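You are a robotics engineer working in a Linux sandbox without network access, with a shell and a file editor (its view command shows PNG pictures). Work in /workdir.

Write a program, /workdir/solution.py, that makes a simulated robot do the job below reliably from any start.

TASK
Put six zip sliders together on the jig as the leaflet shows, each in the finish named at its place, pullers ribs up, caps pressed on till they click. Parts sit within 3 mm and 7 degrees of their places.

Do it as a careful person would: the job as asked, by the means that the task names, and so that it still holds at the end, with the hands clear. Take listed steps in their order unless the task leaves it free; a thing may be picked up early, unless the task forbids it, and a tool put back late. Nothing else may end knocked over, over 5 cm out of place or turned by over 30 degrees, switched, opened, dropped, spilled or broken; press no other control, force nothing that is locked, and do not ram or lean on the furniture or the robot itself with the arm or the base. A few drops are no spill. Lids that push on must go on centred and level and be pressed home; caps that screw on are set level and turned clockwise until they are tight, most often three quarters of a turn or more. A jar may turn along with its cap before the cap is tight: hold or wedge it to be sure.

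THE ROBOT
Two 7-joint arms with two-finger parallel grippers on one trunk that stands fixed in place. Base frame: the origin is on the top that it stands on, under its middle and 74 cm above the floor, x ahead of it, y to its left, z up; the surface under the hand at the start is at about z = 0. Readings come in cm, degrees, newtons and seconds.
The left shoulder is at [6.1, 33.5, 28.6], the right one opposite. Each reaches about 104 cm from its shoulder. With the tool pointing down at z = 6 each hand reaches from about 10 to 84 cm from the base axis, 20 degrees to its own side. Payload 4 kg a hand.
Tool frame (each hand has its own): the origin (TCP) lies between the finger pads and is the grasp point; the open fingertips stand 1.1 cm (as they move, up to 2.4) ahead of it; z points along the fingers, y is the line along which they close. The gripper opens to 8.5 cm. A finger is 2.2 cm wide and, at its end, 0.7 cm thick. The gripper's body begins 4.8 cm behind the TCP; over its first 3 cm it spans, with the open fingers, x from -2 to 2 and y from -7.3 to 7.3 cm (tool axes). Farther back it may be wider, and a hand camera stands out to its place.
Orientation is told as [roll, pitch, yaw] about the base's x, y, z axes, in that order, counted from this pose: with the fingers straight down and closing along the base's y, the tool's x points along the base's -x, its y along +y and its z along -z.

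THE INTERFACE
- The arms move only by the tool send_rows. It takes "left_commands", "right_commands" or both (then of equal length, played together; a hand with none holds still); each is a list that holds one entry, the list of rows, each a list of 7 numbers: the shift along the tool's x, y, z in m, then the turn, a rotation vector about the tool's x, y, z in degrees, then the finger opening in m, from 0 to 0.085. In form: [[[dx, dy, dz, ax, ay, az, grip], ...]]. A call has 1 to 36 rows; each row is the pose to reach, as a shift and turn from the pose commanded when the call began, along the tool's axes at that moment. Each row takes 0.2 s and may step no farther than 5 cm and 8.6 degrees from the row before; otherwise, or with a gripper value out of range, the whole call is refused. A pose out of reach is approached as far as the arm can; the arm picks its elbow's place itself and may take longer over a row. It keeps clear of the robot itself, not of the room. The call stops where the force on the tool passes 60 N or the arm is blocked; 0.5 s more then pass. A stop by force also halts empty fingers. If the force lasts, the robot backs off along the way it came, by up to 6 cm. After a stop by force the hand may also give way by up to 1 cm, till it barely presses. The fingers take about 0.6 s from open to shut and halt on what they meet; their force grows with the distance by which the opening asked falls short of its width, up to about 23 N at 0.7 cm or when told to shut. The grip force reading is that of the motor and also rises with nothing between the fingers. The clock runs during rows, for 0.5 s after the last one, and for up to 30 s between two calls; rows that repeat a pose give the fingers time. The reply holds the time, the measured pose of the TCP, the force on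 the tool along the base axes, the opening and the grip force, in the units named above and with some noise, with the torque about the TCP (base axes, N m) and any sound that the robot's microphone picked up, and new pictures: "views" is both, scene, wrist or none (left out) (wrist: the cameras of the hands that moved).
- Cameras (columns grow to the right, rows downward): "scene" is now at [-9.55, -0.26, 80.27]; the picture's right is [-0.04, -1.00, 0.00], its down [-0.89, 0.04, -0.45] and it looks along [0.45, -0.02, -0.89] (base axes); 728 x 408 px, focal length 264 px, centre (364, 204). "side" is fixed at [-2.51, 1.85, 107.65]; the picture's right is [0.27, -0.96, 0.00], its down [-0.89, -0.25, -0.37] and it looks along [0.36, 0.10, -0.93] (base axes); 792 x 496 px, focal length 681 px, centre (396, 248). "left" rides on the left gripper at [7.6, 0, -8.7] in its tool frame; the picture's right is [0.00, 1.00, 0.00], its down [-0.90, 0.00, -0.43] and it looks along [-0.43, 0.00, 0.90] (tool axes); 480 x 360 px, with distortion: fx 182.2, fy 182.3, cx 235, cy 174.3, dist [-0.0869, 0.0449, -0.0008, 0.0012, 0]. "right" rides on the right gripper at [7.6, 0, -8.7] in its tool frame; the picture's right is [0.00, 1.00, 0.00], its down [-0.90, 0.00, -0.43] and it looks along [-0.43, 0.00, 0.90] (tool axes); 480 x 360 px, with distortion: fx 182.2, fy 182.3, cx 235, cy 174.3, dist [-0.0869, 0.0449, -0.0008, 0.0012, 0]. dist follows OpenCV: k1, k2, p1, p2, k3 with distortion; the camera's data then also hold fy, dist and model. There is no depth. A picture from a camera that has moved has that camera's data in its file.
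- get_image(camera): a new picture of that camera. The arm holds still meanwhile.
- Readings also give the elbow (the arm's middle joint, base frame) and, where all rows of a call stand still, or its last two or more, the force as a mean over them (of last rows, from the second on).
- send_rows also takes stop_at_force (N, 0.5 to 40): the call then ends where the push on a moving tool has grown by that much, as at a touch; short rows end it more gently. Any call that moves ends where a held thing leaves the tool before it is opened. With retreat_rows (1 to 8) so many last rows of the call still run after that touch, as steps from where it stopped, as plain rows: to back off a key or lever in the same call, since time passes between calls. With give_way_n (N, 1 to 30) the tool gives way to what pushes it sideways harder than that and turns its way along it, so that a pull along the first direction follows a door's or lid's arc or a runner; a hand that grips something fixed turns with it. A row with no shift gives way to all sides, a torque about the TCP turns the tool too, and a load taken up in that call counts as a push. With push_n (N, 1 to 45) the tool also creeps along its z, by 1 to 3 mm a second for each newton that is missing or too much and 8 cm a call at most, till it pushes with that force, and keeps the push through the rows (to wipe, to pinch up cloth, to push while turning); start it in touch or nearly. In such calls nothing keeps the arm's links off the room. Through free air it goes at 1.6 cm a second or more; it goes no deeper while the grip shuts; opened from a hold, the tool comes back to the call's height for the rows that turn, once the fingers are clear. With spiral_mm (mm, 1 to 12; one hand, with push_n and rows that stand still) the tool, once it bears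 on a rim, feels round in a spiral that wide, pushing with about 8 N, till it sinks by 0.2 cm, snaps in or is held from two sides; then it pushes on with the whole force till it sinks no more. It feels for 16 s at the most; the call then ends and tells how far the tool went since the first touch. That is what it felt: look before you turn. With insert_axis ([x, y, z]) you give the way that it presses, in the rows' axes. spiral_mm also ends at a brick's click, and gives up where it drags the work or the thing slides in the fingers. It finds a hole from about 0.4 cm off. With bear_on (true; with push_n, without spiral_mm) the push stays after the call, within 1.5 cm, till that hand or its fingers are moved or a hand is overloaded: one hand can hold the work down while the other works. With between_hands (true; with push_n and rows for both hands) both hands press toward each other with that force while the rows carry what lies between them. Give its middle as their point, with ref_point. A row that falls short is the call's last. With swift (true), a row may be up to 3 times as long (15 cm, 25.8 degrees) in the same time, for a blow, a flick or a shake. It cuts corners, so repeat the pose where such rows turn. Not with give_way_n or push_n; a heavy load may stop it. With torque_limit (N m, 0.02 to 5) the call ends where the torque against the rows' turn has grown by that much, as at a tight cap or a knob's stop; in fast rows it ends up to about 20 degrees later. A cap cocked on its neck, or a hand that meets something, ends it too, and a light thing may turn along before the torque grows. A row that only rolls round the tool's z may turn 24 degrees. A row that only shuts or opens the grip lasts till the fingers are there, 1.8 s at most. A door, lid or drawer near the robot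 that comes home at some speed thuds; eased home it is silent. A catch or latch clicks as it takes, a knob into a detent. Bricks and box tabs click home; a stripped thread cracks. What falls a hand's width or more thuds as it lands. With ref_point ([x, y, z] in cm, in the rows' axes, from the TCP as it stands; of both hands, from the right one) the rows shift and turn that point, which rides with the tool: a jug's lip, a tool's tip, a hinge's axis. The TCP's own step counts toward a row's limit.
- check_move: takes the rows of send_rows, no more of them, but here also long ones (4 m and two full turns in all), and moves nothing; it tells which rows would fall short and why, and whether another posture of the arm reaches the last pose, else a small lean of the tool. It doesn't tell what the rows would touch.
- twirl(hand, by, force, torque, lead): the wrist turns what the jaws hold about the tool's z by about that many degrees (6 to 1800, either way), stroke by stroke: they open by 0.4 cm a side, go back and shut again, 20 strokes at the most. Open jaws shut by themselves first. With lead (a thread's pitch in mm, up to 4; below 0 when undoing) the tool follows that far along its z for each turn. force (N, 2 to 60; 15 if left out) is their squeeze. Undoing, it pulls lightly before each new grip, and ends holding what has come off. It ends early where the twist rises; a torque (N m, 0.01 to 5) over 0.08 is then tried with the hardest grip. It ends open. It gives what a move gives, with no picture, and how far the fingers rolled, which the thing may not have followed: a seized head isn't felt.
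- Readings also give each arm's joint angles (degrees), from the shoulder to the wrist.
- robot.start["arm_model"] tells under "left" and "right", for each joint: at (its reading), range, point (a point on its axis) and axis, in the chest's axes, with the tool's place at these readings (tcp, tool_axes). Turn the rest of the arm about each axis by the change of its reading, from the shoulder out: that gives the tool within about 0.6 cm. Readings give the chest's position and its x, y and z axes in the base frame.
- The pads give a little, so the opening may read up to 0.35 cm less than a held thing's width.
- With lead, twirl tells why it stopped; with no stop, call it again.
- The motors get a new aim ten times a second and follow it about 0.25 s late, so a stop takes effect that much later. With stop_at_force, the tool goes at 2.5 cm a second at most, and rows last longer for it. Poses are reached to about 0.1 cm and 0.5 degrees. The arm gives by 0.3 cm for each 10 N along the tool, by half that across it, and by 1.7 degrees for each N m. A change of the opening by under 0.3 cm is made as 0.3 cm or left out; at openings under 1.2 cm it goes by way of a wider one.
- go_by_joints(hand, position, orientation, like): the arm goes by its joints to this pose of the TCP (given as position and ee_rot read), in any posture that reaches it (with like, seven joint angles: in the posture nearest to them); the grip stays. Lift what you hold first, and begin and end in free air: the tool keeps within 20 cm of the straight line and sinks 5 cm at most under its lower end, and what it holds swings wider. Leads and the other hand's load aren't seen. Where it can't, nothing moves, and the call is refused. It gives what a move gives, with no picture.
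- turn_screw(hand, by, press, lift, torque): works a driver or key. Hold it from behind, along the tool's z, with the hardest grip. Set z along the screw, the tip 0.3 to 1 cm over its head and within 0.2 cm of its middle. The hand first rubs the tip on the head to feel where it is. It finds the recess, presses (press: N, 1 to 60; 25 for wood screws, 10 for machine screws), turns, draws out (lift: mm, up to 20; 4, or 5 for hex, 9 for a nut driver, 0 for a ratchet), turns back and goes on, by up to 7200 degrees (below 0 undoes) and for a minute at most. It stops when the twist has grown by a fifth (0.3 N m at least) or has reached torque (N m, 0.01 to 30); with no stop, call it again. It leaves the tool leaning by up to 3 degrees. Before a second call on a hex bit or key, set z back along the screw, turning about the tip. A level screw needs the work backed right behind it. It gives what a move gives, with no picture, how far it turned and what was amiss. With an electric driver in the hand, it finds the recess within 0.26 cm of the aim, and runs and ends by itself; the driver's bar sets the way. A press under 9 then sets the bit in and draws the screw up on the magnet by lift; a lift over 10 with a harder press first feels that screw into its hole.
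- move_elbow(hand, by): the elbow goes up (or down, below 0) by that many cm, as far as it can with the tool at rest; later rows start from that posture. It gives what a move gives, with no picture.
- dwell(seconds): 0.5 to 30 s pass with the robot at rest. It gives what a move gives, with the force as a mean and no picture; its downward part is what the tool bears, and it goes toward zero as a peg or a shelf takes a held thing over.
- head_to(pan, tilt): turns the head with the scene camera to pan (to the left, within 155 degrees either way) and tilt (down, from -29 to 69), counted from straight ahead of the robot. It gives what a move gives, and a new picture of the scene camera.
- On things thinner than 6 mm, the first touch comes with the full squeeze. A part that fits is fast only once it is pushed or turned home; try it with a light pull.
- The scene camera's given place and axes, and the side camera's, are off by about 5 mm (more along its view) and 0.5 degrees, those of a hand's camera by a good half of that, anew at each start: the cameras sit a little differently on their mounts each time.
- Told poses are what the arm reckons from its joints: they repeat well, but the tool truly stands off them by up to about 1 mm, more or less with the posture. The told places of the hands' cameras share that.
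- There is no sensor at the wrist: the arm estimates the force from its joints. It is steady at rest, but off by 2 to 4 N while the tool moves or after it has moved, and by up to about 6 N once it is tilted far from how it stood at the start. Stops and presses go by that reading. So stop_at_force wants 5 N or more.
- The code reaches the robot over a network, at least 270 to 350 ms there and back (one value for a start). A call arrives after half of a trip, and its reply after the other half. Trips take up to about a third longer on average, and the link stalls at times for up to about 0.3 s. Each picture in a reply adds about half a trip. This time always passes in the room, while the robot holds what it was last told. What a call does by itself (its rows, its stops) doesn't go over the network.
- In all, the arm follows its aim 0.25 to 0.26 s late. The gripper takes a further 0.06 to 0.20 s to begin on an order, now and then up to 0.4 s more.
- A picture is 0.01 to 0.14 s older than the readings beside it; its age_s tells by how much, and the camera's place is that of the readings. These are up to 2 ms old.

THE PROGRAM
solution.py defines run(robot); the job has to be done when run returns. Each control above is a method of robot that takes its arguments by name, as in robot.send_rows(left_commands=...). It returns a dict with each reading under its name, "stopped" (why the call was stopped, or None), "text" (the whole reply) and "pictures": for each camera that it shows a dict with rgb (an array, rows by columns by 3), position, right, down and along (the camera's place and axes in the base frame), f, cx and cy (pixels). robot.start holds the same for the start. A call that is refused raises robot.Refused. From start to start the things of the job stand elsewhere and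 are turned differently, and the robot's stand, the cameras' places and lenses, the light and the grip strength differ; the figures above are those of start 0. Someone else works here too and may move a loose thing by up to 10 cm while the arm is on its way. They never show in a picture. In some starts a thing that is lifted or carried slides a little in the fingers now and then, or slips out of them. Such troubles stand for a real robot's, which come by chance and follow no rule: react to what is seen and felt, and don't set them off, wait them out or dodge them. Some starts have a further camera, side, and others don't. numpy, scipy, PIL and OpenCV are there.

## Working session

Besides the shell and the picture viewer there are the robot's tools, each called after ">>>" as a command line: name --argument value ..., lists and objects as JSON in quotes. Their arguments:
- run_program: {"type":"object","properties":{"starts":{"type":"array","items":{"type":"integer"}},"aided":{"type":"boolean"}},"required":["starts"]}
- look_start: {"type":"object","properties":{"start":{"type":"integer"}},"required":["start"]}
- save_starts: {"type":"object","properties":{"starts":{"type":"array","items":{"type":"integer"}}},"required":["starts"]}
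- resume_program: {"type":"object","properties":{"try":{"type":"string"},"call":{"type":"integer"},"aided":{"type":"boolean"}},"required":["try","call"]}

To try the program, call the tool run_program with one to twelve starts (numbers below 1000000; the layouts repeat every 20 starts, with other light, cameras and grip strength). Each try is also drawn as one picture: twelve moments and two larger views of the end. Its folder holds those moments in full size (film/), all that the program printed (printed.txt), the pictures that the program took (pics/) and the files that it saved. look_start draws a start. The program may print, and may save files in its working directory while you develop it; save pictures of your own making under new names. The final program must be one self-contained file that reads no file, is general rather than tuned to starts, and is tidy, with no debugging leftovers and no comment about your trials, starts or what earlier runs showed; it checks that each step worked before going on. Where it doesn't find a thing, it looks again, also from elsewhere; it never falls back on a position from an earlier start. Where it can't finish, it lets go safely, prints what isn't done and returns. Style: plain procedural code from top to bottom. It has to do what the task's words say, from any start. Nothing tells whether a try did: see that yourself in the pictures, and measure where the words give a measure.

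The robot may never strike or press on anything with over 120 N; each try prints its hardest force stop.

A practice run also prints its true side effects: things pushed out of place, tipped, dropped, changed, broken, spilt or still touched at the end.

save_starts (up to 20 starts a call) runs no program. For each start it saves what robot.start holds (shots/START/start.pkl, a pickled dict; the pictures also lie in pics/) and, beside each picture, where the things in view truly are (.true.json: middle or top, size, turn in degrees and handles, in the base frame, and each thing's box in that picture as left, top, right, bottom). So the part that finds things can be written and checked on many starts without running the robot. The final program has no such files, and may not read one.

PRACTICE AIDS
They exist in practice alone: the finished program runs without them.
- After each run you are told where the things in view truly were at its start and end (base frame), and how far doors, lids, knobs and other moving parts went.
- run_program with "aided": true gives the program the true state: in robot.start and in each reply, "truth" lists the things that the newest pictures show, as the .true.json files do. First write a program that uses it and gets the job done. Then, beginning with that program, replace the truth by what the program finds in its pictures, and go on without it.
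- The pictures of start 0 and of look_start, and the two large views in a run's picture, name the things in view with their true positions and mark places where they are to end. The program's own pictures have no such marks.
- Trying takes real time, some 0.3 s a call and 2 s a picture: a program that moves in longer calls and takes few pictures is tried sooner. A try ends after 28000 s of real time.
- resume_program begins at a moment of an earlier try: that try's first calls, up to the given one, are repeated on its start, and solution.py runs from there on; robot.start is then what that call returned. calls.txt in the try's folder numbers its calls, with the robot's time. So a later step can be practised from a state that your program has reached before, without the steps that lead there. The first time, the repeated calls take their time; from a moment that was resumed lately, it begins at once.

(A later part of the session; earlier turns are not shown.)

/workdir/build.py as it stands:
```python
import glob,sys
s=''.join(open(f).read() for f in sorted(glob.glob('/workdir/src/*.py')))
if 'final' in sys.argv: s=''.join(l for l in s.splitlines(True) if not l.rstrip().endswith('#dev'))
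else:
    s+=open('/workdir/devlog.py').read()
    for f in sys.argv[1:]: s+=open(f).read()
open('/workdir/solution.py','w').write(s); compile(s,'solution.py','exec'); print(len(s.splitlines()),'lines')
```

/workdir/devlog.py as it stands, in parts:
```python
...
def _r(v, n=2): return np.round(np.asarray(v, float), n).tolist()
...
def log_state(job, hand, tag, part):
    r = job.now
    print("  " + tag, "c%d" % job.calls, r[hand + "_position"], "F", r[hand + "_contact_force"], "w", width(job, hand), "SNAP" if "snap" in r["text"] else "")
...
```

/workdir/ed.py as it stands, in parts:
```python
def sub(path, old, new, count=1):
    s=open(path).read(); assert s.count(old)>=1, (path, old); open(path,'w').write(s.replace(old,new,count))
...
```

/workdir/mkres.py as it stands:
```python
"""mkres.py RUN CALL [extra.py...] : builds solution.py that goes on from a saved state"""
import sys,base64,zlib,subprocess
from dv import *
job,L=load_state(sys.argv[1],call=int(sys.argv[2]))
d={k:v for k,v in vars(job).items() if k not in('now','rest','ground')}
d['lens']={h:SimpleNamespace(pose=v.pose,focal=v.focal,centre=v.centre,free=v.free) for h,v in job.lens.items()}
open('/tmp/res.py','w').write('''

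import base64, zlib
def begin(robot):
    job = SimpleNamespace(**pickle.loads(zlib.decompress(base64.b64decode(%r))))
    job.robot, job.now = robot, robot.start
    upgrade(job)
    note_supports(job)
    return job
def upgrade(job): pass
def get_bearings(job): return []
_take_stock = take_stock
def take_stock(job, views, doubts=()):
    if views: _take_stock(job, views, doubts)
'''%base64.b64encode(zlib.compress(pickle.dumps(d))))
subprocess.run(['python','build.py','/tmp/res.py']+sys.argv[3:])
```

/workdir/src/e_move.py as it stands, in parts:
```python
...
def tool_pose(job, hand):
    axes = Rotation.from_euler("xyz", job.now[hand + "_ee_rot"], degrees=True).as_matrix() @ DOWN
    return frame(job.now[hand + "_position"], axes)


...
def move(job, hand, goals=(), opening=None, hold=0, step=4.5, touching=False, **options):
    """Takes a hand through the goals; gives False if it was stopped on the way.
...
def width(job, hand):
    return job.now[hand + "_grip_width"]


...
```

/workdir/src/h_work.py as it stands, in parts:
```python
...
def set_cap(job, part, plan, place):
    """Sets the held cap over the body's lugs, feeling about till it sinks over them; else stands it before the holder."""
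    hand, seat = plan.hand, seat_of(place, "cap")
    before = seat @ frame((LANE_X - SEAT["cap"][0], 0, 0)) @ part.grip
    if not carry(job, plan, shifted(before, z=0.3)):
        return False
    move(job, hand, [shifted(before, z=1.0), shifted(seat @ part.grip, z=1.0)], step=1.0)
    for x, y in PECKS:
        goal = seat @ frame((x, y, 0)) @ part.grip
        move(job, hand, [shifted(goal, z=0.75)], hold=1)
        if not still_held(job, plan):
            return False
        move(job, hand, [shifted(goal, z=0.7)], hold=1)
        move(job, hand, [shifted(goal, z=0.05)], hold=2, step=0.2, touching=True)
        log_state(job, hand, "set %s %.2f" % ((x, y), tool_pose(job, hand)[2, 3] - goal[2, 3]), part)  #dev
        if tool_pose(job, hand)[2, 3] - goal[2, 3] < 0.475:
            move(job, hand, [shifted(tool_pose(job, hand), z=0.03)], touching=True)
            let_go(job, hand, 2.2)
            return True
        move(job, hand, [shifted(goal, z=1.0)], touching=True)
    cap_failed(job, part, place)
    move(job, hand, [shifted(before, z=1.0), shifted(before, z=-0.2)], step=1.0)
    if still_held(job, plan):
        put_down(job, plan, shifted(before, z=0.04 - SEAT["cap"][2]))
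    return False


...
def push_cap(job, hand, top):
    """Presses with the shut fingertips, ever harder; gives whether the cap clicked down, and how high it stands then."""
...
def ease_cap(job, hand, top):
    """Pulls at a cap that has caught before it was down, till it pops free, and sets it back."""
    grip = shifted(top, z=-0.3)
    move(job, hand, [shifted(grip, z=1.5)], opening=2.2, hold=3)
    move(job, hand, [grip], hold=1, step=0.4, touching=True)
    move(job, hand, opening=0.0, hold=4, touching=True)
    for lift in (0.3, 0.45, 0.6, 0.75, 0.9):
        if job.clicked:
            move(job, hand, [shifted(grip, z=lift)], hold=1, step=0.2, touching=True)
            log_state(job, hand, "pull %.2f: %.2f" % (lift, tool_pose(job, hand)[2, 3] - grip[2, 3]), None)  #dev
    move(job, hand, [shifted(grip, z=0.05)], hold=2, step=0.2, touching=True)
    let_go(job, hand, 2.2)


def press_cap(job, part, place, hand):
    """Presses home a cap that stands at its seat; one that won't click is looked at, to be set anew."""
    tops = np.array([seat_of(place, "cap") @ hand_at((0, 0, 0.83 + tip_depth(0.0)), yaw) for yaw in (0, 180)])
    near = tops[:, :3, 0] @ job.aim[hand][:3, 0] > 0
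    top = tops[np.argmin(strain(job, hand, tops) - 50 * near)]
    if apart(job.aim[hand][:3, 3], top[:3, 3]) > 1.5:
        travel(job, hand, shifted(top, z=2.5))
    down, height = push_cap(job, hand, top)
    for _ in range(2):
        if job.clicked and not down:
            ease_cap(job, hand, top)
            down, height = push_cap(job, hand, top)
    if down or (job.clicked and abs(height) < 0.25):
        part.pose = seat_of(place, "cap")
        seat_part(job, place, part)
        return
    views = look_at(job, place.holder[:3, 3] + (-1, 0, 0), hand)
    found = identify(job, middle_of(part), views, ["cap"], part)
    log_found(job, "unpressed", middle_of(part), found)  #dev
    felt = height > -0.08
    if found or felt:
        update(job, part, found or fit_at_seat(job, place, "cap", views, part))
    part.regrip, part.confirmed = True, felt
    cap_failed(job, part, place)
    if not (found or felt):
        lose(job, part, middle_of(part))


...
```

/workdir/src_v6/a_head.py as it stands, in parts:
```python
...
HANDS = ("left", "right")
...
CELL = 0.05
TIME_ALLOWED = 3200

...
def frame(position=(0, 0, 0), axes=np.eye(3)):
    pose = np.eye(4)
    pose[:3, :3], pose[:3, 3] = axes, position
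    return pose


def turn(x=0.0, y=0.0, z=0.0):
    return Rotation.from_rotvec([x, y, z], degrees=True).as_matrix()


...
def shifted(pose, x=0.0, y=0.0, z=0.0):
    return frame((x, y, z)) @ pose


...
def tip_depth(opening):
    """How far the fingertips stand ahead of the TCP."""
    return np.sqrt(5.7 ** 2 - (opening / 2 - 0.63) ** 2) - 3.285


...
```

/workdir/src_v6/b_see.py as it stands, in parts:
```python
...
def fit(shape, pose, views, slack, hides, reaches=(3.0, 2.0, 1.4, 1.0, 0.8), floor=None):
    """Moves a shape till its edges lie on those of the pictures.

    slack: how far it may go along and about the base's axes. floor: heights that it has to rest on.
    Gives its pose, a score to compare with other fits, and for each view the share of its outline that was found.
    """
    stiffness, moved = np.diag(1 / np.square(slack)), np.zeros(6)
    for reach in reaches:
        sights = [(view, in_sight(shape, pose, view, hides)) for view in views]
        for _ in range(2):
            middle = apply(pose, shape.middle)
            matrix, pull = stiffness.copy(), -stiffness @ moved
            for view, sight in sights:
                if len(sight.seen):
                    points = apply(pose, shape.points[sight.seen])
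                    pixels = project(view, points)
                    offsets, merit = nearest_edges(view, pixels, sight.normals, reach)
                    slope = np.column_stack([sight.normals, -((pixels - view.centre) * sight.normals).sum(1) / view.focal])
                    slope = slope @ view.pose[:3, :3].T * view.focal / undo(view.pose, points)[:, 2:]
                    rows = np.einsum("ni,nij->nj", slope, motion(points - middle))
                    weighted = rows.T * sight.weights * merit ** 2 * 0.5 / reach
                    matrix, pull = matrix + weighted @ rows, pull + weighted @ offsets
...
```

>>> resume_program --try "027_start117" --call 645 --aided true

```text
start 117: the program ran to its end; ended at 1746 s after 50 calls; force stops 0; side effects: none; picture: runs/030_start117/film.png
truly, at the start (base frame, cm): gold slider body middle [47.9, 27.6, 1.4], turned 43.0 degrees; gold slider puller middle [44.5, 1.2, 1.9], turned -93.0 degrees; black slider body middle [27.5, 31.9, 0.8], turned 132.0 degrees; black slider puller middle [44.5, -19.6, 1.9], turned -92.0 degrees; silver slider body middle [19.5, 4.1, 1.3], turned -154.0 degrees; silver slider puller middle [44.5, 6.6, 1.9], turned -88.0 degrees; black slider body middle [44.6, 17.8, 1.7], turned -134.0 degrees; black slider puller middle [44.5, -3.8, 1.9], turned -89.0 degrees; silver slider body middle [21.5, 15.1, 1.7], turned -34.0 degrees; silver slider puller middle [44.5, -14.1, 1.9], turned -87.0 degrees; gold slider body middle [40.2, 32.2, 0.8], turned -68.0 degrees; gold slider puller middle [44.5, -9.1, 1.9], turned -91.0 degrees; gold slider cap middle [38.3, -29.3, 1.3], turned -173.0 degrees; black slider cap middle [23.5, -36.5, 1.3], turned 68.0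 degrees; silver slider cap middle [34.5, -35.3, 1.3], turned -93.0 degrees; black slider cap middle [29.9, -26.0, 1.3], turned 102.0 degrees
truly, at the end (base frame, cm): gold slider body middle [31.0, -20.5, 2.7], turned -91.0 degrees; gold slider puller middle [33.7, 7.5, 3.2], turned -90.0 degrees; black slider body middle [31.1, -9.3, 2.7], turned -90.0 degrees; black slider puller middle [33.5, -9.3, 3.2], turned -90.0 degrees; silver slider body middle [30.9, -14.9, 2.7], turned -89.0 degrees; silver slider puller middle [33.7, -3.7, 3.2], turned -90.0 degrees; black slider body middle [31.1, 1.9, 2.7], turned -90.0 degrees; black slider puller middle [33.6, 1.9, 3.2], turned -90.0 degrees; silver slider body middle [31.1, -3.7, 2.7], turned -89.0 degrees; silver slider puller middle [33.6, -14.9, 3.2], turned -89.0 degrees; gold slider body middle [31.1, 7.5, 2.7], turned -89.0 degrees; gold slider puller middle [33.6, -20.5, 3.2], turned -89.0 degrees; gold slider cap middle [30.8, 7.5, 3.4], turned 91.0 degrees; black slider cap middle [30.8, -9.3, 3.4], turned -90.0 degrees; silver slider cap middle [30.6, -14.9, 3.4], turned -89.0 degrees; black slider cap middle [30.8, 1.9, 3.4], turned 90.0 degrees
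-2.2, -0.1, 17.5] w 0.0 
  press 0.70: 0.11 c625 [30.86, -20.53, 6.29] F [-2.8, -0.6, 23.2] w 0.0 
  press 0.95: 0.12 c626 [30.88, -20.52, 6.28] F [-3.6, -0.9, 28.8] w 0.0 
  press 1.20: 0.13 c627 [30.88, -20.52, 6.28] F [-3.8, -2.1, 37.0] w 0.0 
  press 1.50: 0.13 c628 [30.88, -20.52, 6.27] F [-4.5, -2.6, 42.9] w 0.0 
  pull 0.30: 0.07 c633 [30.83, -20.5, 5.98] F [1.2, 3.3, -8.1] w 0.93 
  pull 0.45: 0.09 c634 [30.82, -20.5, 6.0] F [1.3, 2.2, -12.4] w 0.93 
  pull 0.60: 0.18 c635 [30.83, -20.48, 6.09] F [1.2, 1.9, -14.0] w 0.93 
  pull 0.75: 0.30 c636 [30.81, -20.5, 6.21] F [1.0, 1.6, -15.5] w 0.93 
  !! call 637 right [30.86, -20.45, 6.86] aim [30.8, -20.5, 6.8] stopped in row 2 (right hand): the held thing left the tool; the comma []
  pull 0.90: 0.95 c637 [30.86, -20.45, 6.86] F [-0.1, 1.6, -0.3] w 0.0 
  press 0.10: 0.13 c642 [30.83, -20.48, 6.34] F [-0.8, 0.7, 7.1] w 0.0 
  press 0.45: 0.12 c643 [30.85, -20.46, 6.31] F [-2.4, -0.2, 18.3] w 0.0 
  press 0.70: 0.12 c644 [30.87, -20.47, 6.3] F [-3.3, 1.2, 23.7] w 0.0 
  press 0.95: 0.11 c645 [30.92, -20.46, 6.27] F [-3.8, -0.7, 29.6] w 0.0 
  press 1.20: 0.11 c646 [30.92, -20.46, 6.26] F [-4.1, 0.0, 37.5] w 0.0 
  press 1.50: 0.11 c647 [30.93, -20.45, 6.25] F [-5.3, -0.7, 46.1] w 0.0 
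  pull 0.30: 0.04 c652 [30.89, -20.49, 5.95] F [0.9, 1.2, -4.9] w 0.93 
  pull 0.45: 0.04 c653 [30.88, -20.5, 5.95] F [1.4, 1.2, -11.8] w 0.93 
  pull 0.60: 0.13 c654 [30.89, -20.47, 6.04] F [1.2, 1.1, -12.2] w 0.93 
  pull 0.75: 0.25 c655 [30.89, -20.48, 6.16] F [0.5, 1.1, -14.2] w 0.93 
  !! call 656 right [30.91, -20.49, 6.82] aim [30.8, -20.5, 6.8] stopped in row 2 (right hand): the held thing left the tool; the comma []
  pull 0.90: 0.91 c656 [30.91, -20.49, 6.82] F [-0.4, 1.2, 0.7] w 0.0 
  press 0.10: 0.13 c661 [30.87, -20.54, 6.34] F [-0.9, 0.9, 6.5] w 0.0 
  press 0.45: 0.12 c662 [30.88, -20.52, 6.31] F [-2.0, 0.6, 17.9] w 0.0 
  press 0.70: 0.12 c663 [30.9, -20.5, 6.3] F [-2.7, 0.1, 23.7] w 0.0 
  press 0.95: 0.13 c664 [30.91, -20.49, 6.29] F [-2.3, -0.8, 29.1] w 0.0 
  press 1.20: 0.12 c665 [30.94, -20.49, 6.27] F [-3.6, 0.2, 37.4] w 0.0 
  press 1.50: 0.12 c666 [30.95, -20.49, 6.26] F [-4.9, -0.4, 46.0] w 0.0 
  holder [0.03 0.04 0.  ] [0.44 0.38 0.52]
  seat p2 body [0.0, 0.0, -0.0] [0.0, -0.0, -0.2] s4.6 [0.59, 0.86, 0.78] T[g [-0.05, -0.07, -0.0] y-1 t0]
  seat p2 puller [-0.09, -0.04, 0.0] [-0.7, 2.5, 0.7] s8.9 [0.77, 0.62, 0.62] T[g [0.01, -0.04, 0.06] y1 t0]
END t 1743.0 calls 670 pictures 3 cpu 2 MB 154
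```

```bash
cd /workdir; cat > x5.py <<'EOF'

def assemble(job):
    global log_call
    lc = log_call
    def log_call(job, hand, aim): job.calls += 1
    hand = min(HANDS, key=lambda h: job.now[h + "_position"][2])
    job.aim[hand] = tool_pose(job, hand); job.opening[hand] = 0.0
    top = shifted(job.aim[hand], z=-2.54)
    job.clicked = True
    ease_cap(job, hand, top)
    print("clicked", job.clicked)
    rng = np.random.default_rng(1)
    goal0 = shifted(top, z=2.61 - 0.83 - tip_depth(0.0))
    move(job, hand, [shifted(goal0, z=0.9)], hold=1)
    for i in range(72):
        mode = (-0.05, 0.03, "lift")[i % 3]
        move(job, hand, [shifted(goal0, z=0.5)], hold=1)
        move(job, hand, [shifted(goal0, z=0.14)], hold=1, step=0.3, touching=True)
        move(job, hand, opening=0.0, hold=4, touching=True)
        w, zs = width(job, hand), tool_pose(job, hand)[2, 3] - goal0[2, 3]
        c0 = job.clicked
        for lift in (0.5, 0.7, 0.9, 1.1):
            if job.clicked: move(job, hand, [shifted(goal0, z=lift)], hold=1, step=0.2, touching=True)
        off = rng.uniform(-1, 1, 2) * (0.15, 0.1)
        goal = shifted(goal0, *off) @ frame((0, 0, 0), turn(z=rng.uniform(-2, 2)))
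        move(job, hand, [shifted(goal, z=0.36)], hold=1, touching=True)
        move(job, hand, [shifted(goal, z=0.05)], hold=2, step=0.2, touching=True)
        h, F, c1 = tool_pose(job, hand)[2, 3] - goal[2, 3], job.now[hand + "_contact_force"], job.clicked
        move(job, hand, [shifted(tool_pose(job, hand), z=max(0.03, 0.28 - h) if mode == "lift" else mode)], touching=True)
        h2, F2 = tool_pose(job, hand)[2, 3] - goal[2, 3], job.now[hand + "_contact_force"][2]
        move(job, hand, opening=2.2, hold=3, touching=True)
        print(i, mode, _r(off), "w", w, "zs %.2f h %.2f" % (zs, h), F, "h2 %.2f" % h2, F2, "C0" * c0, "C1" * c1, "SNAP" * job.clicked)
        if w < 0.5: break
    move(job, hand, [shifted(goal0, z=3)], hold=1)
def upgrade(job): job.clicked = False; job.held = None
EOF
python mkres.py runs/028_start126 445 x5.py
```

```text
1904 lines
```

>>> resume_program --try "028_start126" --call 445

```text
start 126: the program ran to its end; ended at 1936 s after 529 calls; force stops 0; side effects: none; picture: runs/031_start126/film.png
truly, at the start (base frame, cm): gold slider body middle [20.2, 15.3, 1.5], turned -46.0 degrees; gold slider puller middle [44.5, 1.2, 1.9], turned -93.0 degrees; black slider body middle [31.3, 32.7, 0.8], turned 162.0 degrees; black slider puller middle [44.5, -19.6, 1.9], turned -92.0 degrees; silver slider body middle [40.6, 16.9, 1.7], turned -121.0 degrees; silver slider puller middle [44.5, 6.6, 1.9], turned -88.0 degrees; black slider body middle [46.3, 17.1, 1.7], turned 63.0 degrees; black slider puller middle [44.5, -3.9, 1.9], turned -89.0 degrees; silver slider body middle [23.7, 24.4, 1.7], turned -116.0 degrees; silver slider puller middle [44.5, -14.2, 1.9], turned -87.0 degrees; gold slider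 body middle [31.2, 26.2, 1.7], turned 111.0 degrees; gold slider puller middle [44.5, -9.1, 1.9], turned -91.0 degrees; gold slider cap middle [42.0, -29.1, 1.3], turned -83.0 degrees; black slider cap middle [16.4, -37.0, 0.4], turned -113.0 degrees; silver slider cap middle [33.8, -40.7, 0.4], turned -114.0 degrees; black slider cap middle [33.1, -26.5, 1.3], turned -136.0 degrees
truly, at the end (base frame, cm): gold slider body middle [31.1, -20.5, 2.7], turned -89.0 degrees; gold slider puller middle [33.7, 7.5, 3.2], turned -89.0 degrees; black slider body middle [31.1, -9.3, 2.7], turned -90.0 degrees; black slider puller middle [33.8, -9.3, 3.2], turned -90.0 degrees; silver slider body middle [30.9, -3.7, 2.7], turned -90.0 degrees; silver slider puller middle [33.4, -3.7, 3.2], turned -90.0 degrees; black slider body middle [31.1, 1.9, 2.7], turned -90.0 degrees; black slider puller middle [33.7, 1.8, 3.2], turned -89.0 degrees; silver slider body middle [31.1, -14.9, 2.7], turned -90.0 degrees; silver slider puller middle [33.7, -14.8, 3.2], turned -91.0 degrees; gold slider body middle [31.1, 7.5, 2.7], turned -91.0 degrees; gold slider puller middle [33.7, -20.5, 3.2], turned -89.0 degrees; gold slider cap middle [30.8, 7.5, 3.4], turned -91.0 degrees; black slider cap middle [16.4, -37.0, 0.4], turned -113.0 degrees; silver slider cap middle [33.8, -40.7, 0.4], turned -114.0 degrees; black slider cap middle [30.8, 1.9, 3.4], turned 91.0 degrees
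 h2 0.27 0.6   
42 -0.05 [-0.12, -0.06] w 0.92 zs 0.16 h 0.19 [-0.2, -0.8, 0.7] h2 0.20 0.0   
43 0.03 [-0.06, -0.04] w 0.92 zs 0.12 h 0.08 [0.4, -0.7, 2.2] h2 0.09 0.7   
44 lift [0.14, 0.05] w 0.92 zs 0.21 h 0.17 [-0.1, -1.7, 0.7] h2 0.29 1.3   
45 -0.05 [0.08, 0.02] w 0.92 zs 0.15 h 0.15 [0.2, -0.7, 4.0] h2 0.16 2.2   
46 0.03 [0.06, 0.0] w 0.92 zs 0.18 h 0.17 [-0.5, 1.1, 4.8] h2 0.18 1.7   
47 lift [-0.0, -0.06] w 0.92 zs 0.11 h 0.10 [0.4, 1.4, 1.7] h2 0.21 1.0   
48 -0.05 [0.0, 0.06] w 0.92 zs 0.16 h 0.13 [-1.7, -3.0, 4.4] h2 0.13 4.6   
49 0.03 [0.08, 0.01] w 0.92 zs 0.17 h 0.18 [-0.1, 0.3, 2.1] h2 0.19 0.6   
50 lift [0.14, -0.02] w 0.92 zs 0.13 h 0.12 [0.1, -1.1, 3.9] h2 0.25 2.6   
51 -0.05 [0.1, -0.08] w 0.92 zs 0.14 h 0.14 [0.0, -0.8, 3.9] h2 0.14 3.8   SNAP
52 0.03 [-0.09, -0.02] w 0.92 zs 0.15 h 0.16 [1.0, -0.4, 4.2] h2 0.16 3.0 C0  
53 lift [0.1, -0.02] w 0.92 zs 0.12 h 0.11 [-0.8, 0.8, 2.5] h2 0.22 -0.9   
54 -0.05 [0.04, 0.04] w 0.92 zs 0.12 h 0.11 [0.2, 0.5, 0.9] h2 0.11 0.9   
55 0.03 [-0.06, -0.02] w 0.92 zs 0.11 h 0.08 [1.5, -0.8, 1.7] h2 0.08 1.8   
56 lift [-0.09, 0.1] w 0.92 zs 0.16 h 0.16 [0.7, 0.2, 2.2] h2 0.22 -0.9   
57 -0.05 [-0.04, 0.03] w 0.92 zs 0.15 h 0.14 [-0.2, 1.6, 2.7] h2 0.14 2.6   
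58 0.03 [-0.04, 0.0] w 0.92 zs 0.11 h 0.13 [-0.2, 0.9, 1.0] h2 0.13 0.1   
59 lift [-0.0, 0.09] w 0.92 zs 0.15 h 0.15 [-1.3, -2.8, 3.1] h2 0.23 0.9   
60 -0.05 [0.07, -0.01] w 0.92 zs 0.11 h 0.22 [-0.3, 0.8, 6.7] h2 0.22 4.7   
61 0.03 [0.12, -0.1] w 0.92 zs 0.13 h 0.22 [-1.4, 4.1, 3.8] h2 0.22 -0.9   
62 lift [0.15, -0.05] w 0.92 zs 0.19 h 0.19 [-0.4, 1.4, 1.2] h2 0.27 0.9   
63 -0.05 [0.03, 0.06] w 0.92 zs 0.11 h 0.11 [-0.7, -0.2, 1.4] h2 0.11 1.5   
64 0.03 [-0.04, 0.05] w 0.92 zs 0.13 h 0.11 [0.2, 0.7, 3.6] h2 0.11 1.9   
65 lift [-0.02, -0.03] w 0.92 zs 0.14 h 0.15 [0.1, 1.0, 2.7] h2 0.22 0.1   
66 -0.05 [-0.11, -0.06] w 0.92 zs 0.12 h 0.15 [-1.2, 1.7, 4.8] h2 0.15 2.8   
67 0.03 [-0.03, 0.06] w 0.92 zs 0.17 h 0.16 [0.6, -1.0, 2.7] h2 0.17 1.1   
68 lift [0.11, 0.05] w 0.92 zs 0.14 h 0.12 [0.7, 0.1, 3.6] h2 0.29 0.4   
69 -0.05 [-0.06, 0.06] w 0.92 zs 0.20 h 0.19 [-0.6, -0.3, 3.8] h2 0.20 2.3   
70 0.03 [-0.13, 0.09] w 0.92 zs 0.10 h 0.09 [0.4, -0.7, 1.2] h2 0.09 1.0   
71 lift [0.08, 0.01] w 0.92 zs 0.07 h 0.08 [0.3, 1.2, 3.0] h2 0.22 1.4   
END t 1928.9 calls 972 pictures 0 cpu 2 MB 125
Not done: the black cap at place 4 from the left.
Not done: the silver cap at place 5 from the left.
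Not done: the gold cap at place 6 from the left.
```

```bash
cd /workdir; cat runs/031*/printed.txt | cut -c1-140
```

```text
  pull 0.30: 0.04 c449 [30.82, -3.67, 5.95] F [0.0, -1.8, -7.2] w 0.92 
  pull 0.45: 0.04 c450 [30.85, -3.67, 5.95] F [-0.8, -1.6, -10.7] w 0.92 
  pull 0.60: 0.68 c451 [30.89, -3.74, 6.59] F [0.0, -0.7, 0.3] w 0.92 
clicked False
0 -0.05 [0.0, 0.09] w 0.92 zs 0.15 h 0.15 [-0.9, -1.0, 1.8] h2 0.14 3.2   
1 0.03 [0.13, -0.04] w 0.92 zs 0.15 h 0.14 [0.7, -0.9, 4.1] h2 0.22 -0.2   
2 lift [0.1, -0.02] w 0.92 zs 0.16 h 0.14 [-2.8, -0.8, 1.3] h2 0.29 -0.1   
3 -0.05 [-0.14, 0.05] w 0.92 zs 0.13 h 0.13 [0.5, 0.0, 0.5] h2 0.13 1.7   SNAP
4 0.03 [-0.05, 0.06] w 0.92 zs 0.16 h 0.15 [0.3, 1.1, 3.4] h2 0.15 1.3 C0  
5 lift [-0.01, -0.07] w 0.92 zs 0.17 h 0.30 [1.2, 1.3, 5.7] h2 0.30 1.6   
6 -0.05 [-0.09, -0.05] w 0.92 zs 0.12 h 0.09 [0.7, -1.5, 2.2] h2 0.09 2.4   
7 0.03 [-0.07, -0.0] w 0.92 zs 0.11 h 0.13 [-1.0, -0.6, 2.6] h2 0.13 2.7   
8 lift [0.14, 0.04] w 0.92 zs 0.14 h 0.16 [0.3, 0.0, 3.3] h2 0.22 -0.1   
9 -0.05 [-0.07, -0.07] w 0.92 zs 0.19 h 0.17 [0.8, 1.0, 2.7] h2 0.17 3.0   SNAP
10 0.03 [0.0, -0.08] w 0.92 zs 0.14 h 0.44 [-1.3, 2.7, 8.8] h2 0.45 0.4 C0  
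11 lift [0.08, 0.02] w 0.92 zs 0.24 h 0.21 [1.2, -1.0, 2.9] h2 0.28 0.8   
12 -0.05 [-0.14, 0.01] w 0.92 zs 0.22 h 0.20 [-0.4, -0.3, 3.2] h2 0.20 1.0   
13 0.03 [-0.13, 0.03] w 0.92 zs 0.14 h 0.14 [0.7, -0.7, 1.2] h2 0.20 -1.0   
14 lift [0.03, -0.05] w 0.92 zs 0.17 h 0.14 [0.9, 1.1, 3.7] h2 0.22 0.9   
15 -0.05 [0.0, 0.0] w 0.92 zs 0.19 h 0.15 [1.3, -1.0, 4.9] h2 0.15 5.0   SNAP
16 0.03 [-0.11, 0.06] w 0.92 zs 0.17 h 0.16 [0.1, -1.6, 3.3] h2 0.22 -0.2 C0  
17 lift [0.09, -0.06] w 0.92 zs 0.10 h 0.11 [-0.1, -0.1, 2.2] h2 0.16 0.0   
18 -0.05 [-0.09, -0.08] w 0.92 zs 0.11 h 0.10 [-0.1, -0.1, 1.1] h2 0.10 1.2   
19 0.03 [0.11, 0.08] w 0.92 zs 0.12 h 0.12 [0.4, -1.4, 1.4] h2 0.12 0.4   
20 lift [-0.07, -0.1] w 0.92 zs 0.12 h 0.07 [-0.7, 0.1, 4.1] h2 0.29 0.3   
21 -0.05 [0.07, 0.07] w 0.92 zs 0.18 h 0.15 [-0.3, -0.9, 4.0] h2 0.15 4.1   SNAP
22 0.03 [-0.09, 0.03] w 0.92 zs 0.18 h 0.17 [-1.1, -1.5, 3.0] h2 0.17 0.8 C0  
23 lift [0.14, -0.07] w 0.92 zs 0.10 h 0.08 [-0.1, -2.1, 1.7] h2 0.19 0.6   
24 -0.05 [0.12, -0.02] w 0.92 zs 0.14 h 0.13 [-0.8, -0.2, 3.0] h2 0.13 3.2   
25 0.03 [-0.14, 0.03] w 0.92 zs 0.10 h 0.11 [1.5, -0.5, 3.4] h2 0.12 2.4   
26 lift [0.1, 0.08] w 0.92 zs 0.22 h 0.31 [-1.4, -0.1, 3.7] h2 0.39 -0.5   
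27 -0.05 [-0.08, 0.05] w 0.92 zs 0.16 h 0.11 [-0.8, -0.2, 2.2] h2 0.11 2.1   
28 0.03 [0.1, -0.09] w 0.92 zs 0.11 h 0.10 [-1.1, -0.6, 1.5] h2 0.10 1.4   
29 lift [-0.1, -0.02] w 0.92 zs 0.18 h 0.17 [-0.2, 0.3, 1.2] h2 0.29 -0.8   
30 -0.05 [0.06, -0.06] w 0.92 zs 0.21 h 0.20 [-1.5, -0.5, 4.5] h2 0.21 1.9   
31 0.03 [-0.15, -0.05] w 0.92 zs 0.15 h 0.14 [1.0, 0.3, 3.6] h2 0.14 1.4   
32 lift [-0.12, 0.03] w 0.92 zs 0.15 h 0.15 [0.6, -0.9, 3.2] h2 0.24 1.8   
33 -0.05 [0.07, 0.03] w 0.92 zs 0.17 h 0.13 [-0.8, -0.7, 1.1] h2 0.13 1.3   
34 0.03 [0.11, 0.03] w 0.92 zs 0.11 h 0.11 [0.4, -1.1, 3.5] h2 0.11 1.1   
35 lift [-0.05, 0.01] w 0.92 zs 0.19 h 0.17 [1.0, -1.5, 3.8] h2 0.26 1.9   
36 -0.05 [0.15, -0.05] w 0.92 zs 0.10 h 0.10 [-2.5, -1.1, 1.3] h2 0.09 3.1   
37 0.03 [-0.13, -0.05] w 0.92 zs 0.23 h 0.23 [0.4, 0.5, 3.2] h2 0.34 0.0   
38 lift [0.06, -0.07] w 0.92 zs 0.14 h 0.12 [-0.3, 1.0, 3.3] h2 0.21 -0.5   
39 -0.05 [-0.02, 0.03] w 0.92 zs 0.12 h 0.15 [1.0, 0.3, 4.2] h2 0.15 2.3   SNAP
40 0.03 [0.03, 0.07] w 0.92 zs 0.13 h 0.45 [-1.1, 1.4, 9.5] h2 0.46 1.2 C0  
41 lift [-0.04, -0.01] w 0.92 zs 0.21 h 0.20 [1.3, 0.5, 3.7] h2 0.27 0.6   
42 -0.05 [-0.12, -0.06] w 0.92 zs 0.16 h 0.19 [-0.2, -0.8, 0.7] h2 0.20 0.0   
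43 0.03 [-0.06, -0.04] w 0.92 zs 0.12 h 0.08 [0.4, -0.7, 2.2] h2 0.09 0.7   
44 lift [0.14, 0.05] w 0.92 zs 0.21 h 0.17 [-0.1, -1.7, 0.7] h2 0.29 1.3   
45 -0.05 [0.08, 0.02] w 0.92 zs 0.15 h 0.15 [0.2, -0.7, 4.0] h2 0.16 2.2   
46 0.03 [0.06, 0.0] w 0.92 zs 0.18 h 0.17 [-0.5, 1.1, 4.8] h2 0.18 1.7   
47 lift [-0.0, -0.06] w 0.92 zs 0.11 h 0.10 [0.4, 1.4, 1.7] h2 0.21 1.0   
48 -0.05 [0.0, 0.06] w 0.92 zs 0.16 h 0.13 [-1.7, -3.0, 4.4] h2 0.13 4.6   
49 0.03 [0.08, 0.01] w 0.92 zs 0.17 h 0.18 [-0.1, 0.3, 2.1] h2 0.19 0.6   
50 lift [0.14, -0.02] w 0.92 zs 0.13 h 0.12 [0.1, -1.1, 3.9] h2 0.25 2.6   
51 -0.05 [0.1, -0.08] w 0.92 zs 0.14 h 0.14 [0.0, -0.8, 3.9] h2 0.14 3.8   SNAP
52 0.03 [-0.09, -0.02] w 0.92 zs 0.15 h 0.16 [1.0, -0.4, 4.2] h2 0.16 3.0 C0  
53 lift [0.1, -0.02] w 0.92 zs 0.12 h 0.11 [-0.8, 0.8, 2.5] h2 0.22 -0.9   
54 -0.05 [0.04, 0.04] w 0.92 zs 0.12 h 0.11 [0.2, 0.5, 0.9] h2 0.11 0.9   
55 0.03 [-0.06, -0.02] w 0.92 zs 0.11 h 0.08 [1.5, -0.8, 1.7] h2 0.08 1.8   
56 lift [-0.09, 0.1] w 0.92 zs 0.16 h 0.16 [0.7, 0.2, 2.2] h2 0.22 -0.9   
57 -0.05 [-0.04, 0.03] w 0.92 zs 0.15 h 0.14 [-0.2, 1.6, 2.7] h2 0.14 2.6   
58 0.03 [-0.04, 0.0] w 0.92 zs 0.11 h 0.13 [-0.2, 0.9, 1.0] h2 0.13 0.1   
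59 lift [-0.0, 0.09] w 0.92 zs 0.15 h 0.15 [-1.3, -2.8, 3.1] h2 0.23 0.9   
60 -0.05 [0.07, -0.01] w 0.92 zs 0.11 h 0.22 [-0.3, 0.8, 6.7] h2 0.22 4.7   
61 0.03 [0.12, -0.1] w 0.92 zs 0.13 h 0.22 [-1.4, 4.1, 3.8] h2 0.22 -0.9   
62 lift [0.15, -0.05] w 0.92 zs 0.19 h 0.19 [-0.4, 1.4, 1.2] h2 0.27 0.9   
63 -0.05 [0.03, 0.06] w 0.92 zs 0.11 h 0.11 [-0.7, -0.2, 1.4] h2 0.11 1.5   
64 0.03 [-0.04, 0.05] w 0.92 zs 0.13 h 0.11 [0.2, 0.7, 3.6] h2 0.11 1.9   
65 lift [-0.02, -0.03] w 0.92 zs 0.14 h 0.15 [0.1, 1.0, 2.7] h2 0.22 0.1   
66 -0.05 [-0.11, -0.06] w 0.92 zs 0.12 h 0.15 [-1.2, 1.7, 4.8] h2 0.15 2.8   
67 0.03 [-0.03, 0.06] w 0.92 zs 0.17 h 0.16 [0.6, -1.0, 2.7] h2 0.17 1.1   
68 lift [0.11, 0.05] w 0.92 zs 0.14 h 0.12 [0.7, 0.1, 3.6] h2 0.29 0.4   
69 -0.05 [-0.06, 0.06] w 0.92 zs 0.20 h 0.19 [-0.6, -0.3, 3.8] h2 0.20 2.3   
70 0.03 [-0.13, 0.09] w 0.92 zs 0.10 h 0.09 [0.4, -0.7, 1.2] h2 0.09 1.0   
71 lift [0.08, 0.01] w 0.92 zs 0.07 h 0.08 [0.3, 1.2, 3.0] h2 0.22 1.4   
END t 1928.9 calls 972 pictures 0 cpu 2 MB 125
Not done: the black cap at place 4 from the left.
Not done: the silver cap at place 5 from the left.
Not done: the gold cap at place 6 from the left.
```

```bash
cd /workdir; python - <<'EOF'
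from ed import *
sub(H,'''        log_state(job, hand, "set %s %.2f" % ((x, y), tool_pose(job, hand)[2, 3] - goal[2, 3]), part)  #dev
        if tool_pose(job, hand)[2, 3] - goal[2, 3] < 0.475:
            move(job, hand, [shifted(tool_pose(job, hand), z=0.03)], touching=True)
''','''        height = tool_pose(job, hand)[2, 3] - goal[2, 3]
        log_state(job, hand, "set %s %.2f" % ((x, y), height), part)  #dev
        if height < 0.475:
            # Fingers that open while they still bear on the cap can make it catch before it is down.
            move(job, hand, [shifted(tool_pose(job, hand), z=max(0.3 - height, 0.03))], hold=1, touching=True)
''')
sub(H,'''    grip = shifted(top, z=-0.3)
''','''    grip = shifted(top, z=-0.38)
''')
sub(H,"[shifted(grip, z=0.05)], hold=2","[shifted(grip, z=0.2)], hold=2")
sub(H,'''    for _ in range(2):
        if job.clicked and not down:
            ease_cap(job, hand, top)
            down, height = push_cap(job, hand, top)
''','''    if job.clicked and not down:
        ease_cap(job, hand, top)
        down, height = push_cap(job, hand, top)
''')
sub(A,"TIME_ALLOWED = 3200","TIME_ALLOWED = 5400")
EOF
cat src/b_see.py src/c_find.py
```

```text
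# ---------------------------------------------------------------- pictures

CONTRASTS = np.array([[40, 40, 40], [185, -185, 0], [120, 120, -240]], np.float32)
BLOOM = 0.012  # blur draws an edge toward its dark side, by this many pixels for each unit of contrast


def project(view, points):
    local = undo(view.pose, points)
    return local[..., :2] / np.maximum(local[..., 2:], 0.5) * view.focal + view.centre


def paint(view, mask, points, value):
    """Fills the outline that these points have in the picture."""
    hull = cv2.convexHull(np.round(8 * project(view, points)).astype(np.int32))
    cv2.fillConvexPoly(mask, hull, value, shift=3)


def sample(image, pixels):
    pixels = pixels.astype(np.float32)
    values = cv2.remap(image, pixels.reshape(-1, pixels.shape[-2], 2), None, cv2.INTER_LINEAR)
    return values.reshape(pixels.shape[:-1] + image.shape[2:])


def gradients(image):
    return [cv2.Scharr(image, -1, dx, 1 - dx) / 32 for dx in (1, 0)]


def make_view(picture, tool, mount, opening):
    """A hand camera's picture without distortion, with its gradients and the part that the hand leaves free."""
    view = SimpleNamespace(pose=tool @ mount, focal=picture["f"], centre=np.array([picture["cx"], picture["cy"]]))
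    lens = np.array([[picture["f"], 0, picture["cx"]], [0, picture["fy"], picture["cy"]], [0, 0, 1]])
    straight = lens.copy()
    straight[1, 1] = picture["f"]
    size = picture["rgb"].shape[1::-1]
    source = cv2.initUndistortRectifyMap(lens, np.array(picture["dist"]), None, straight, size, cv2.CV_32FC2)[0]
    view.rgb = cv2.remap(picture["rgb"], source, None, cv2.INTER_CUBIC, borderMode=cv2.BORDER_REPLICATE)
    view.grey = cv2.GaussianBlur(view.rgb.mean(2, dtype=np.float32), (0, 0), 0.7)
    view.du, view.dv = gradients(cv2.GaussianBlur(np.log(view.rgb + np.float32(20)) @ CONTRASTS.T, (0, 0), 0.7))
    view.grain = 1.0 + 1.8 * np.median(np.linalg.norm(view.du, axis=2))
    view.free = ((source > 3) & (source < np.array(size) - 4)).all(2).astype(np.float32)
    tip, half = tip_depth(opening), opening / 2
    blocks = [box_corners((-3.9, 3.9), (-7.5, 7.5), (-9.5, -7.0)), box_corners((-2.1, 2.1), (-7.5, 7.5), (-7.0, -4.6))]
    for side in (-1, 1):
        blocks += [box_corners((-1.2, 1.2), (side * (half - 0.1), side * (half + 0.9)), (tip - 3.9, tip + 0.1)),
                   box_corners((-1.0, 1.0), (side * (half + 0.7), side * (half + 1.7)), (tip - 3.9, tip - 0.6)),
                   np.vstack([box_corners((-1.6, 1.6), (side * half, side * (half + 3.4)), [tip - 3.2]),
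                              box_corners((-2.1, 2.1), (side * 0.4, side * 7.6), [-5.5])])]
    for block in blocks:
        paint(view, view.free, apply(tool, block), 0)
    return view


# ---------------------------------------------------------------- fitting shapes to pictures

def in_sight(shape, pose, view, hides, anywhere=False):
    """The edge points of a shape that a view shows, with what each one counts for."""
    points, eye = apply(pose, shape.points), view.pose[:3, 3]
    pixels = project(view, points)
    free = np.flatnonzero((sample(view.free, pixels) > 0.9) | anywhere)
    toward = unit(eye - points[free])[:, None] * np.geomspace(0.12, 4.0, 22)[:, None]
    local = toward @ pose[:3, :3]
    clear = ~inside(shape, shape.points[free, None] + local).any(1)
    clear[clear] = ~hides(points[free[clear], None] + toward[clear])
    seen = free[clear]
    outline = ~inside(shape, shape.points[seen, None] - local[clear, 1:]).any(1)
    strokes = project(view, points[seen] + shape.tangents[seen] @ pose[:3, :3].T) - pixels[seen]
    lengths, ways = np.linalg.norm(strokes, axis=1), unit(strokes)
    normals = ways[:, ::-1] * (1, -1)
    along, across, parallel = (a.astype(np.float32) @ b.T.astype(np.float32) for a, b in ((ways, pixels[seen]), (normals, pixels[seen]), (ways, ways)))
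    along = 1 - np.abs(along - along.diagonal()[:, None]) / np.maximum(lengths, 0.1).astype(np.float32)
    across = 1 - np.square((across - across.diagonal()[:, None]) / 2.1)
    crowd = (np.maximum(along, 0) * np.maximum(across, 0) * np.square(np.square(parallel))).sum(1)
    return SimpleNamespace(seen=seen, weights=lengths / np.maximum(crowd, 1), outline=outline, normals=normals)


def nearest_edges(view, pixels, normals, reach):
    """For each point, the offset along its normal of the picture's best edge, and how good that edge is (0 to 1)."""
    offsets = np.arange(-2.4 * reach - 0.6, 2.4 * reach + 0.9, 0.6)
    spots = pixels[:, None] + offsets[:, None] * normals[:, None]
    aside = normals[:, None, ::-1] * (2, -2)
    du, dv = (sum(sample(image, spots + k * aside) for k in (-1, 0, 1)) / 3 for image in (view.du, view.dv))
    nu, nv = normals[:, 0, None, None], normals[:, 1, None, None]
    rise = du * nu + dv * nv
    across, along = np.linalg.norm(rise, axis=2), np.linalg.norm(du * nv - dv * nu, axis=2)
    left, mid, right = across[:, :-2], across[:, 1:-1], across[:, 2:]
    where = offsets[1:-1] + 0.3 * np.clip((right - left) / np.maximum(2 * mid - left - right, 1e-6), -1, 1)
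    where = where + np.clip(BLOOM * rise[:, 1:-1, 0], -1, 1)
    strength = np.maximum(mid - 1.3 * along[:, 1:-1], 0) * (mid >= left) * (mid >= right)
    merit = strength / (strength + view.grain) * np.exp(-0.5 * (where / reach) ** 2)
    best = np.arange(len(merit)), merit.argmax(1)
    return where[best], merit[best]


def motion(arms):
    """How points move with a shift (cm) and a turn (degrees) about the place that their arms start from."""
    spins = np.radians(np.cross(np.eye(3), arms[:, None])).transpose(0, 2, 1)
    return np.concatenate([np.broadcast_to(np.eye(3), spins.shape), spins], axis=2)


def fit(shape, pose, views, slack, hides, reaches=(3.0, 2.0, 1.4, 1.0, 0.8), floor=None):
    """Moves a shape till its edges lie on those of the pictures.

    slack: how far it may go along and about the base's axes. floor: heights that it has to rest on.
    Gives its pose, a score to compare with other fits, and for each view the share of its outline that was found.
    """
    stiffness, moved = np.diag(1 / np.square(slack)), np.zeros(6)
    for reach in reaches:
        sights = [(view, in_sight(shape, pose, view, hides)) for view in views]
        for _ in range(2):
            middle = apply(pose, shape.middle)
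            matrix, pull = stiffness.copy(), -stiffness @ moved
            for view, sight in sights:
                if len(sight.seen):
                    points = apply(pose, shape.points[sight.seen])
                    pixels = project(view, points)
                    offsets, merit = nearest_edges(view, pixels, sight.normals, reach)
                    slope = np.column_stack([sight.normals, -((pixels - view.centre) * sight.normals).sum(1) / view.focal])
                    slope = slope @ view.pose[:3, :3].T * view.focal / undo(view.pose, points)[:, 2:]
                    rows = np.einsum("ni,nij->nj", slope, motion(points - middle))
                    weighted = rows.T * sight.weights * merit ** 2 * 0.5 / reach
                    matrix, pull = matrix + weighted @ rows, pull + weighted @ offsets
            if floor:
                points = apply(pose, shape.points)
                gaps = points[:, 2] - floor(points)
                row = motion(points[[gaps.argmin()]] - middle)[0, 2]
                matrix, pull = matrix + 60 * np.outer(row, row), pull - 60 * row * np.clip(gaps.min(), -0.3, 0.3)
            step = np.linalg.solve(matrix, pull)
            pose = frame(middle + step[:3], turn(*step[3:])) @ frame(-middle) @ pose
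            moved += step
    score, shares = 0.0, []
    for view in views:
        sight = in_sight(shape, pose, view, hides)
        if not sight.outline.any():
            shares.append(0.0)
            continue
        merit = nearest_edges(view, project(view, apply(pose, shape.points[sight.seen])), sight.normals, 0.9)[1]
        scale = np.linalg.norm(apply(pose, shape.middle) - view.pose[:3, 3]) / view.focal
        score += scale * sight.weights @ (merit - np.where(sight.outline, 0.3, 0.2))
        shares.append(np.average(merit[sight.outline], weights=sight.weights[sight.outline] + 1e-6))
    return SimpleNamespace(pose=pose, score=score, shares=shares)


def nothing(rays):
    return np.zeros(len(rays), bool)


# ---------------------------------------------------------------- the camera, the jig and its labels

def find_mount(pictures):
    """Where a camera truly sits on its hand, from the open pads in its pictures."""
    views = [make_view(picture, np.eye(4), frame(CAMERA_AT, CAMERA_AXES), 8.5) for picture in pictures]
    for view in views:
        view.free[:] = 1
    fits = [fit(OPEN_PADS, frame(start), views, (0.5, 0.5, 0.5, 0.01, 0.01, 0.01), nothing, (3, 2, 1.2, 0.8))
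            for start in product((-0.5, -0.17, 0.17, 0.5), (-0.4, 0, 0.4), (-0.4, 0, 0.4))]
    return frame(CAMERA_AT - max(fits, key=lambda found: found.score).pose[:3, 3], CAMERA_AXES)


def grid(xs, ys, z):
    return np.stack(np.broadcast_arrays(xs[:, None], ys, z), axis=-1)


def overhead(views, images, masks, points):
    """The weighted mean of what the views show at these points, and the weight behind it."""
    total, weight = 0.0, 0.0
    for view, image, mask in zip(views, images, masks):
        pixels = project(view, points)
        sight = view.pose[:3, 3] - points
        share = (sample(mask, pixels) > 0.9) * (sight[..., 2] / np.linalg.norm(sight, axis=-1)) ** 3
        total, weight = total + share * sample(image, pixels), weight + share
    return (total / np.maximum(weight, 1e-6)).astype(np.float32), weight


def fit_jig(pose, views):
    return fit(JIG, pose, views, (1, 1, 0.001, 0.001, 0.001, 2), nothing)


def find_jig(views):
    """The jig's pose, from its blue plate and its holders; None if it isn't seen."""
    points = grid(np.arange(8, 64, 0.2), np.arange(-55, 55, 0.2), PLATE_TOP)
    blues = [np.log((view.rgb[..., 2] + np.float32(8)) / (view.rgb[..., 0] + np.float32(8))) for view in views]
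    blue = overhead(views, blues, [view.free for view in views], points)[0]
    plate = cv2.morphologyEx((blue > np.percentile(blue, (50, 97)).mean()).astype(np.uint8), cv2.MORPH_OPEN, np.ones((5, 5)))
    outlines = cv2.findContours(plate, cv2.RETR_EXTERNAL, cv2.CHAIN_APPROX_SIMPLE)[0]
    if not outlines:
        return None
    corners = cv2.boxPoints(cv2.minAreaRect(max(outlines, key=cv2.contourArea)))[:, ::-1] * 0.2 + points[0, 0, :2]
    short = min(corners[1] - corners[0], corners[2] - corners[1], key=np.linalg.norm)
    pose = frame((*corners.mean(0), PLATE_TOP), turn(z=heading(short * np.sign(short[0])))) @ frame((-np.mean(PLATE[:2]), 0, 0))
    views = [view for view in views if apart(view.pose[:3, 3], pose[:3, 3]) < 32]
    found = max((fit_jig(shifted(pose, x, y), views) for x in (-0.5, 0, 0.5) for y in (-1, 0, 1)), key=lambda found: found.score)
    return found.pose if max(found.shares, default=0) > 0.5 else None


def find_leaflet(jig, views):
    """The leaflet's pose: it stands behind the board, but not always in the middle."""
    fits = [fit(LEAFLET, jig @ frame((0, y, 0)), views, (0.5, 0.5, 0.001, 0.001, 0.001, 0.1), nothing, (3, 1.5)) for y in np.arange(-14, 14, 0.5)]
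    return max(fits, key=lambda found: found.score).pose


def strokes(patch):
    return cv2.GaussianBlur(patch, (0, 0), 1.5) - cv2.GaussianBlur(patch, (0, 0), 3.5)


def read_label(jig, views, y):
    """The finish named in front of the holder at y, and by how much that word suits better than the next."""
    points = apply(jig, grid(LABEL_X + np.arange(0.95, -0.85, -0.04), y + np.arange(2.8, -2.8, -0.04), 0.0))
    seen = strokes(np.log(overhead(views, [view.grey for view in views], [view.free for view in views], points)[0] + 10))
    likeness = {}
    for word in ("gold", "silver", "black"):
        canvas = cv2.putText(np.zeros((90, 330), np.uint8), word.upper(), (10, 70), cv2.FONT_HERSHEY_SIMPLEX, 2.4, 255, 9)
        left, top, length, height = cv2.boundingRect(canvas)
        sizes = [cv2.resize(np.float32(canvas[top:top + height, left:left + length]), (96, tall), interpolation=cv2.INTER_AREA) for tall in (19, 22, 25)]
        likeness[word] = max(cv2.matchTemplate(seen, strokes(cv2.GaussianBlur(np.pad(letters, 4), (0, 0), 1.5)), cv2.TM_CCOEFF_NORMED).max()
                             for letters in sizes)
    print(y, {k: round(float(v), 2) for k, v in likeness.items()})  #dev
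    *_, second, best = sorted(likeness, key=likeness.get)
    return best, likeness[best] - likeness[second]
```

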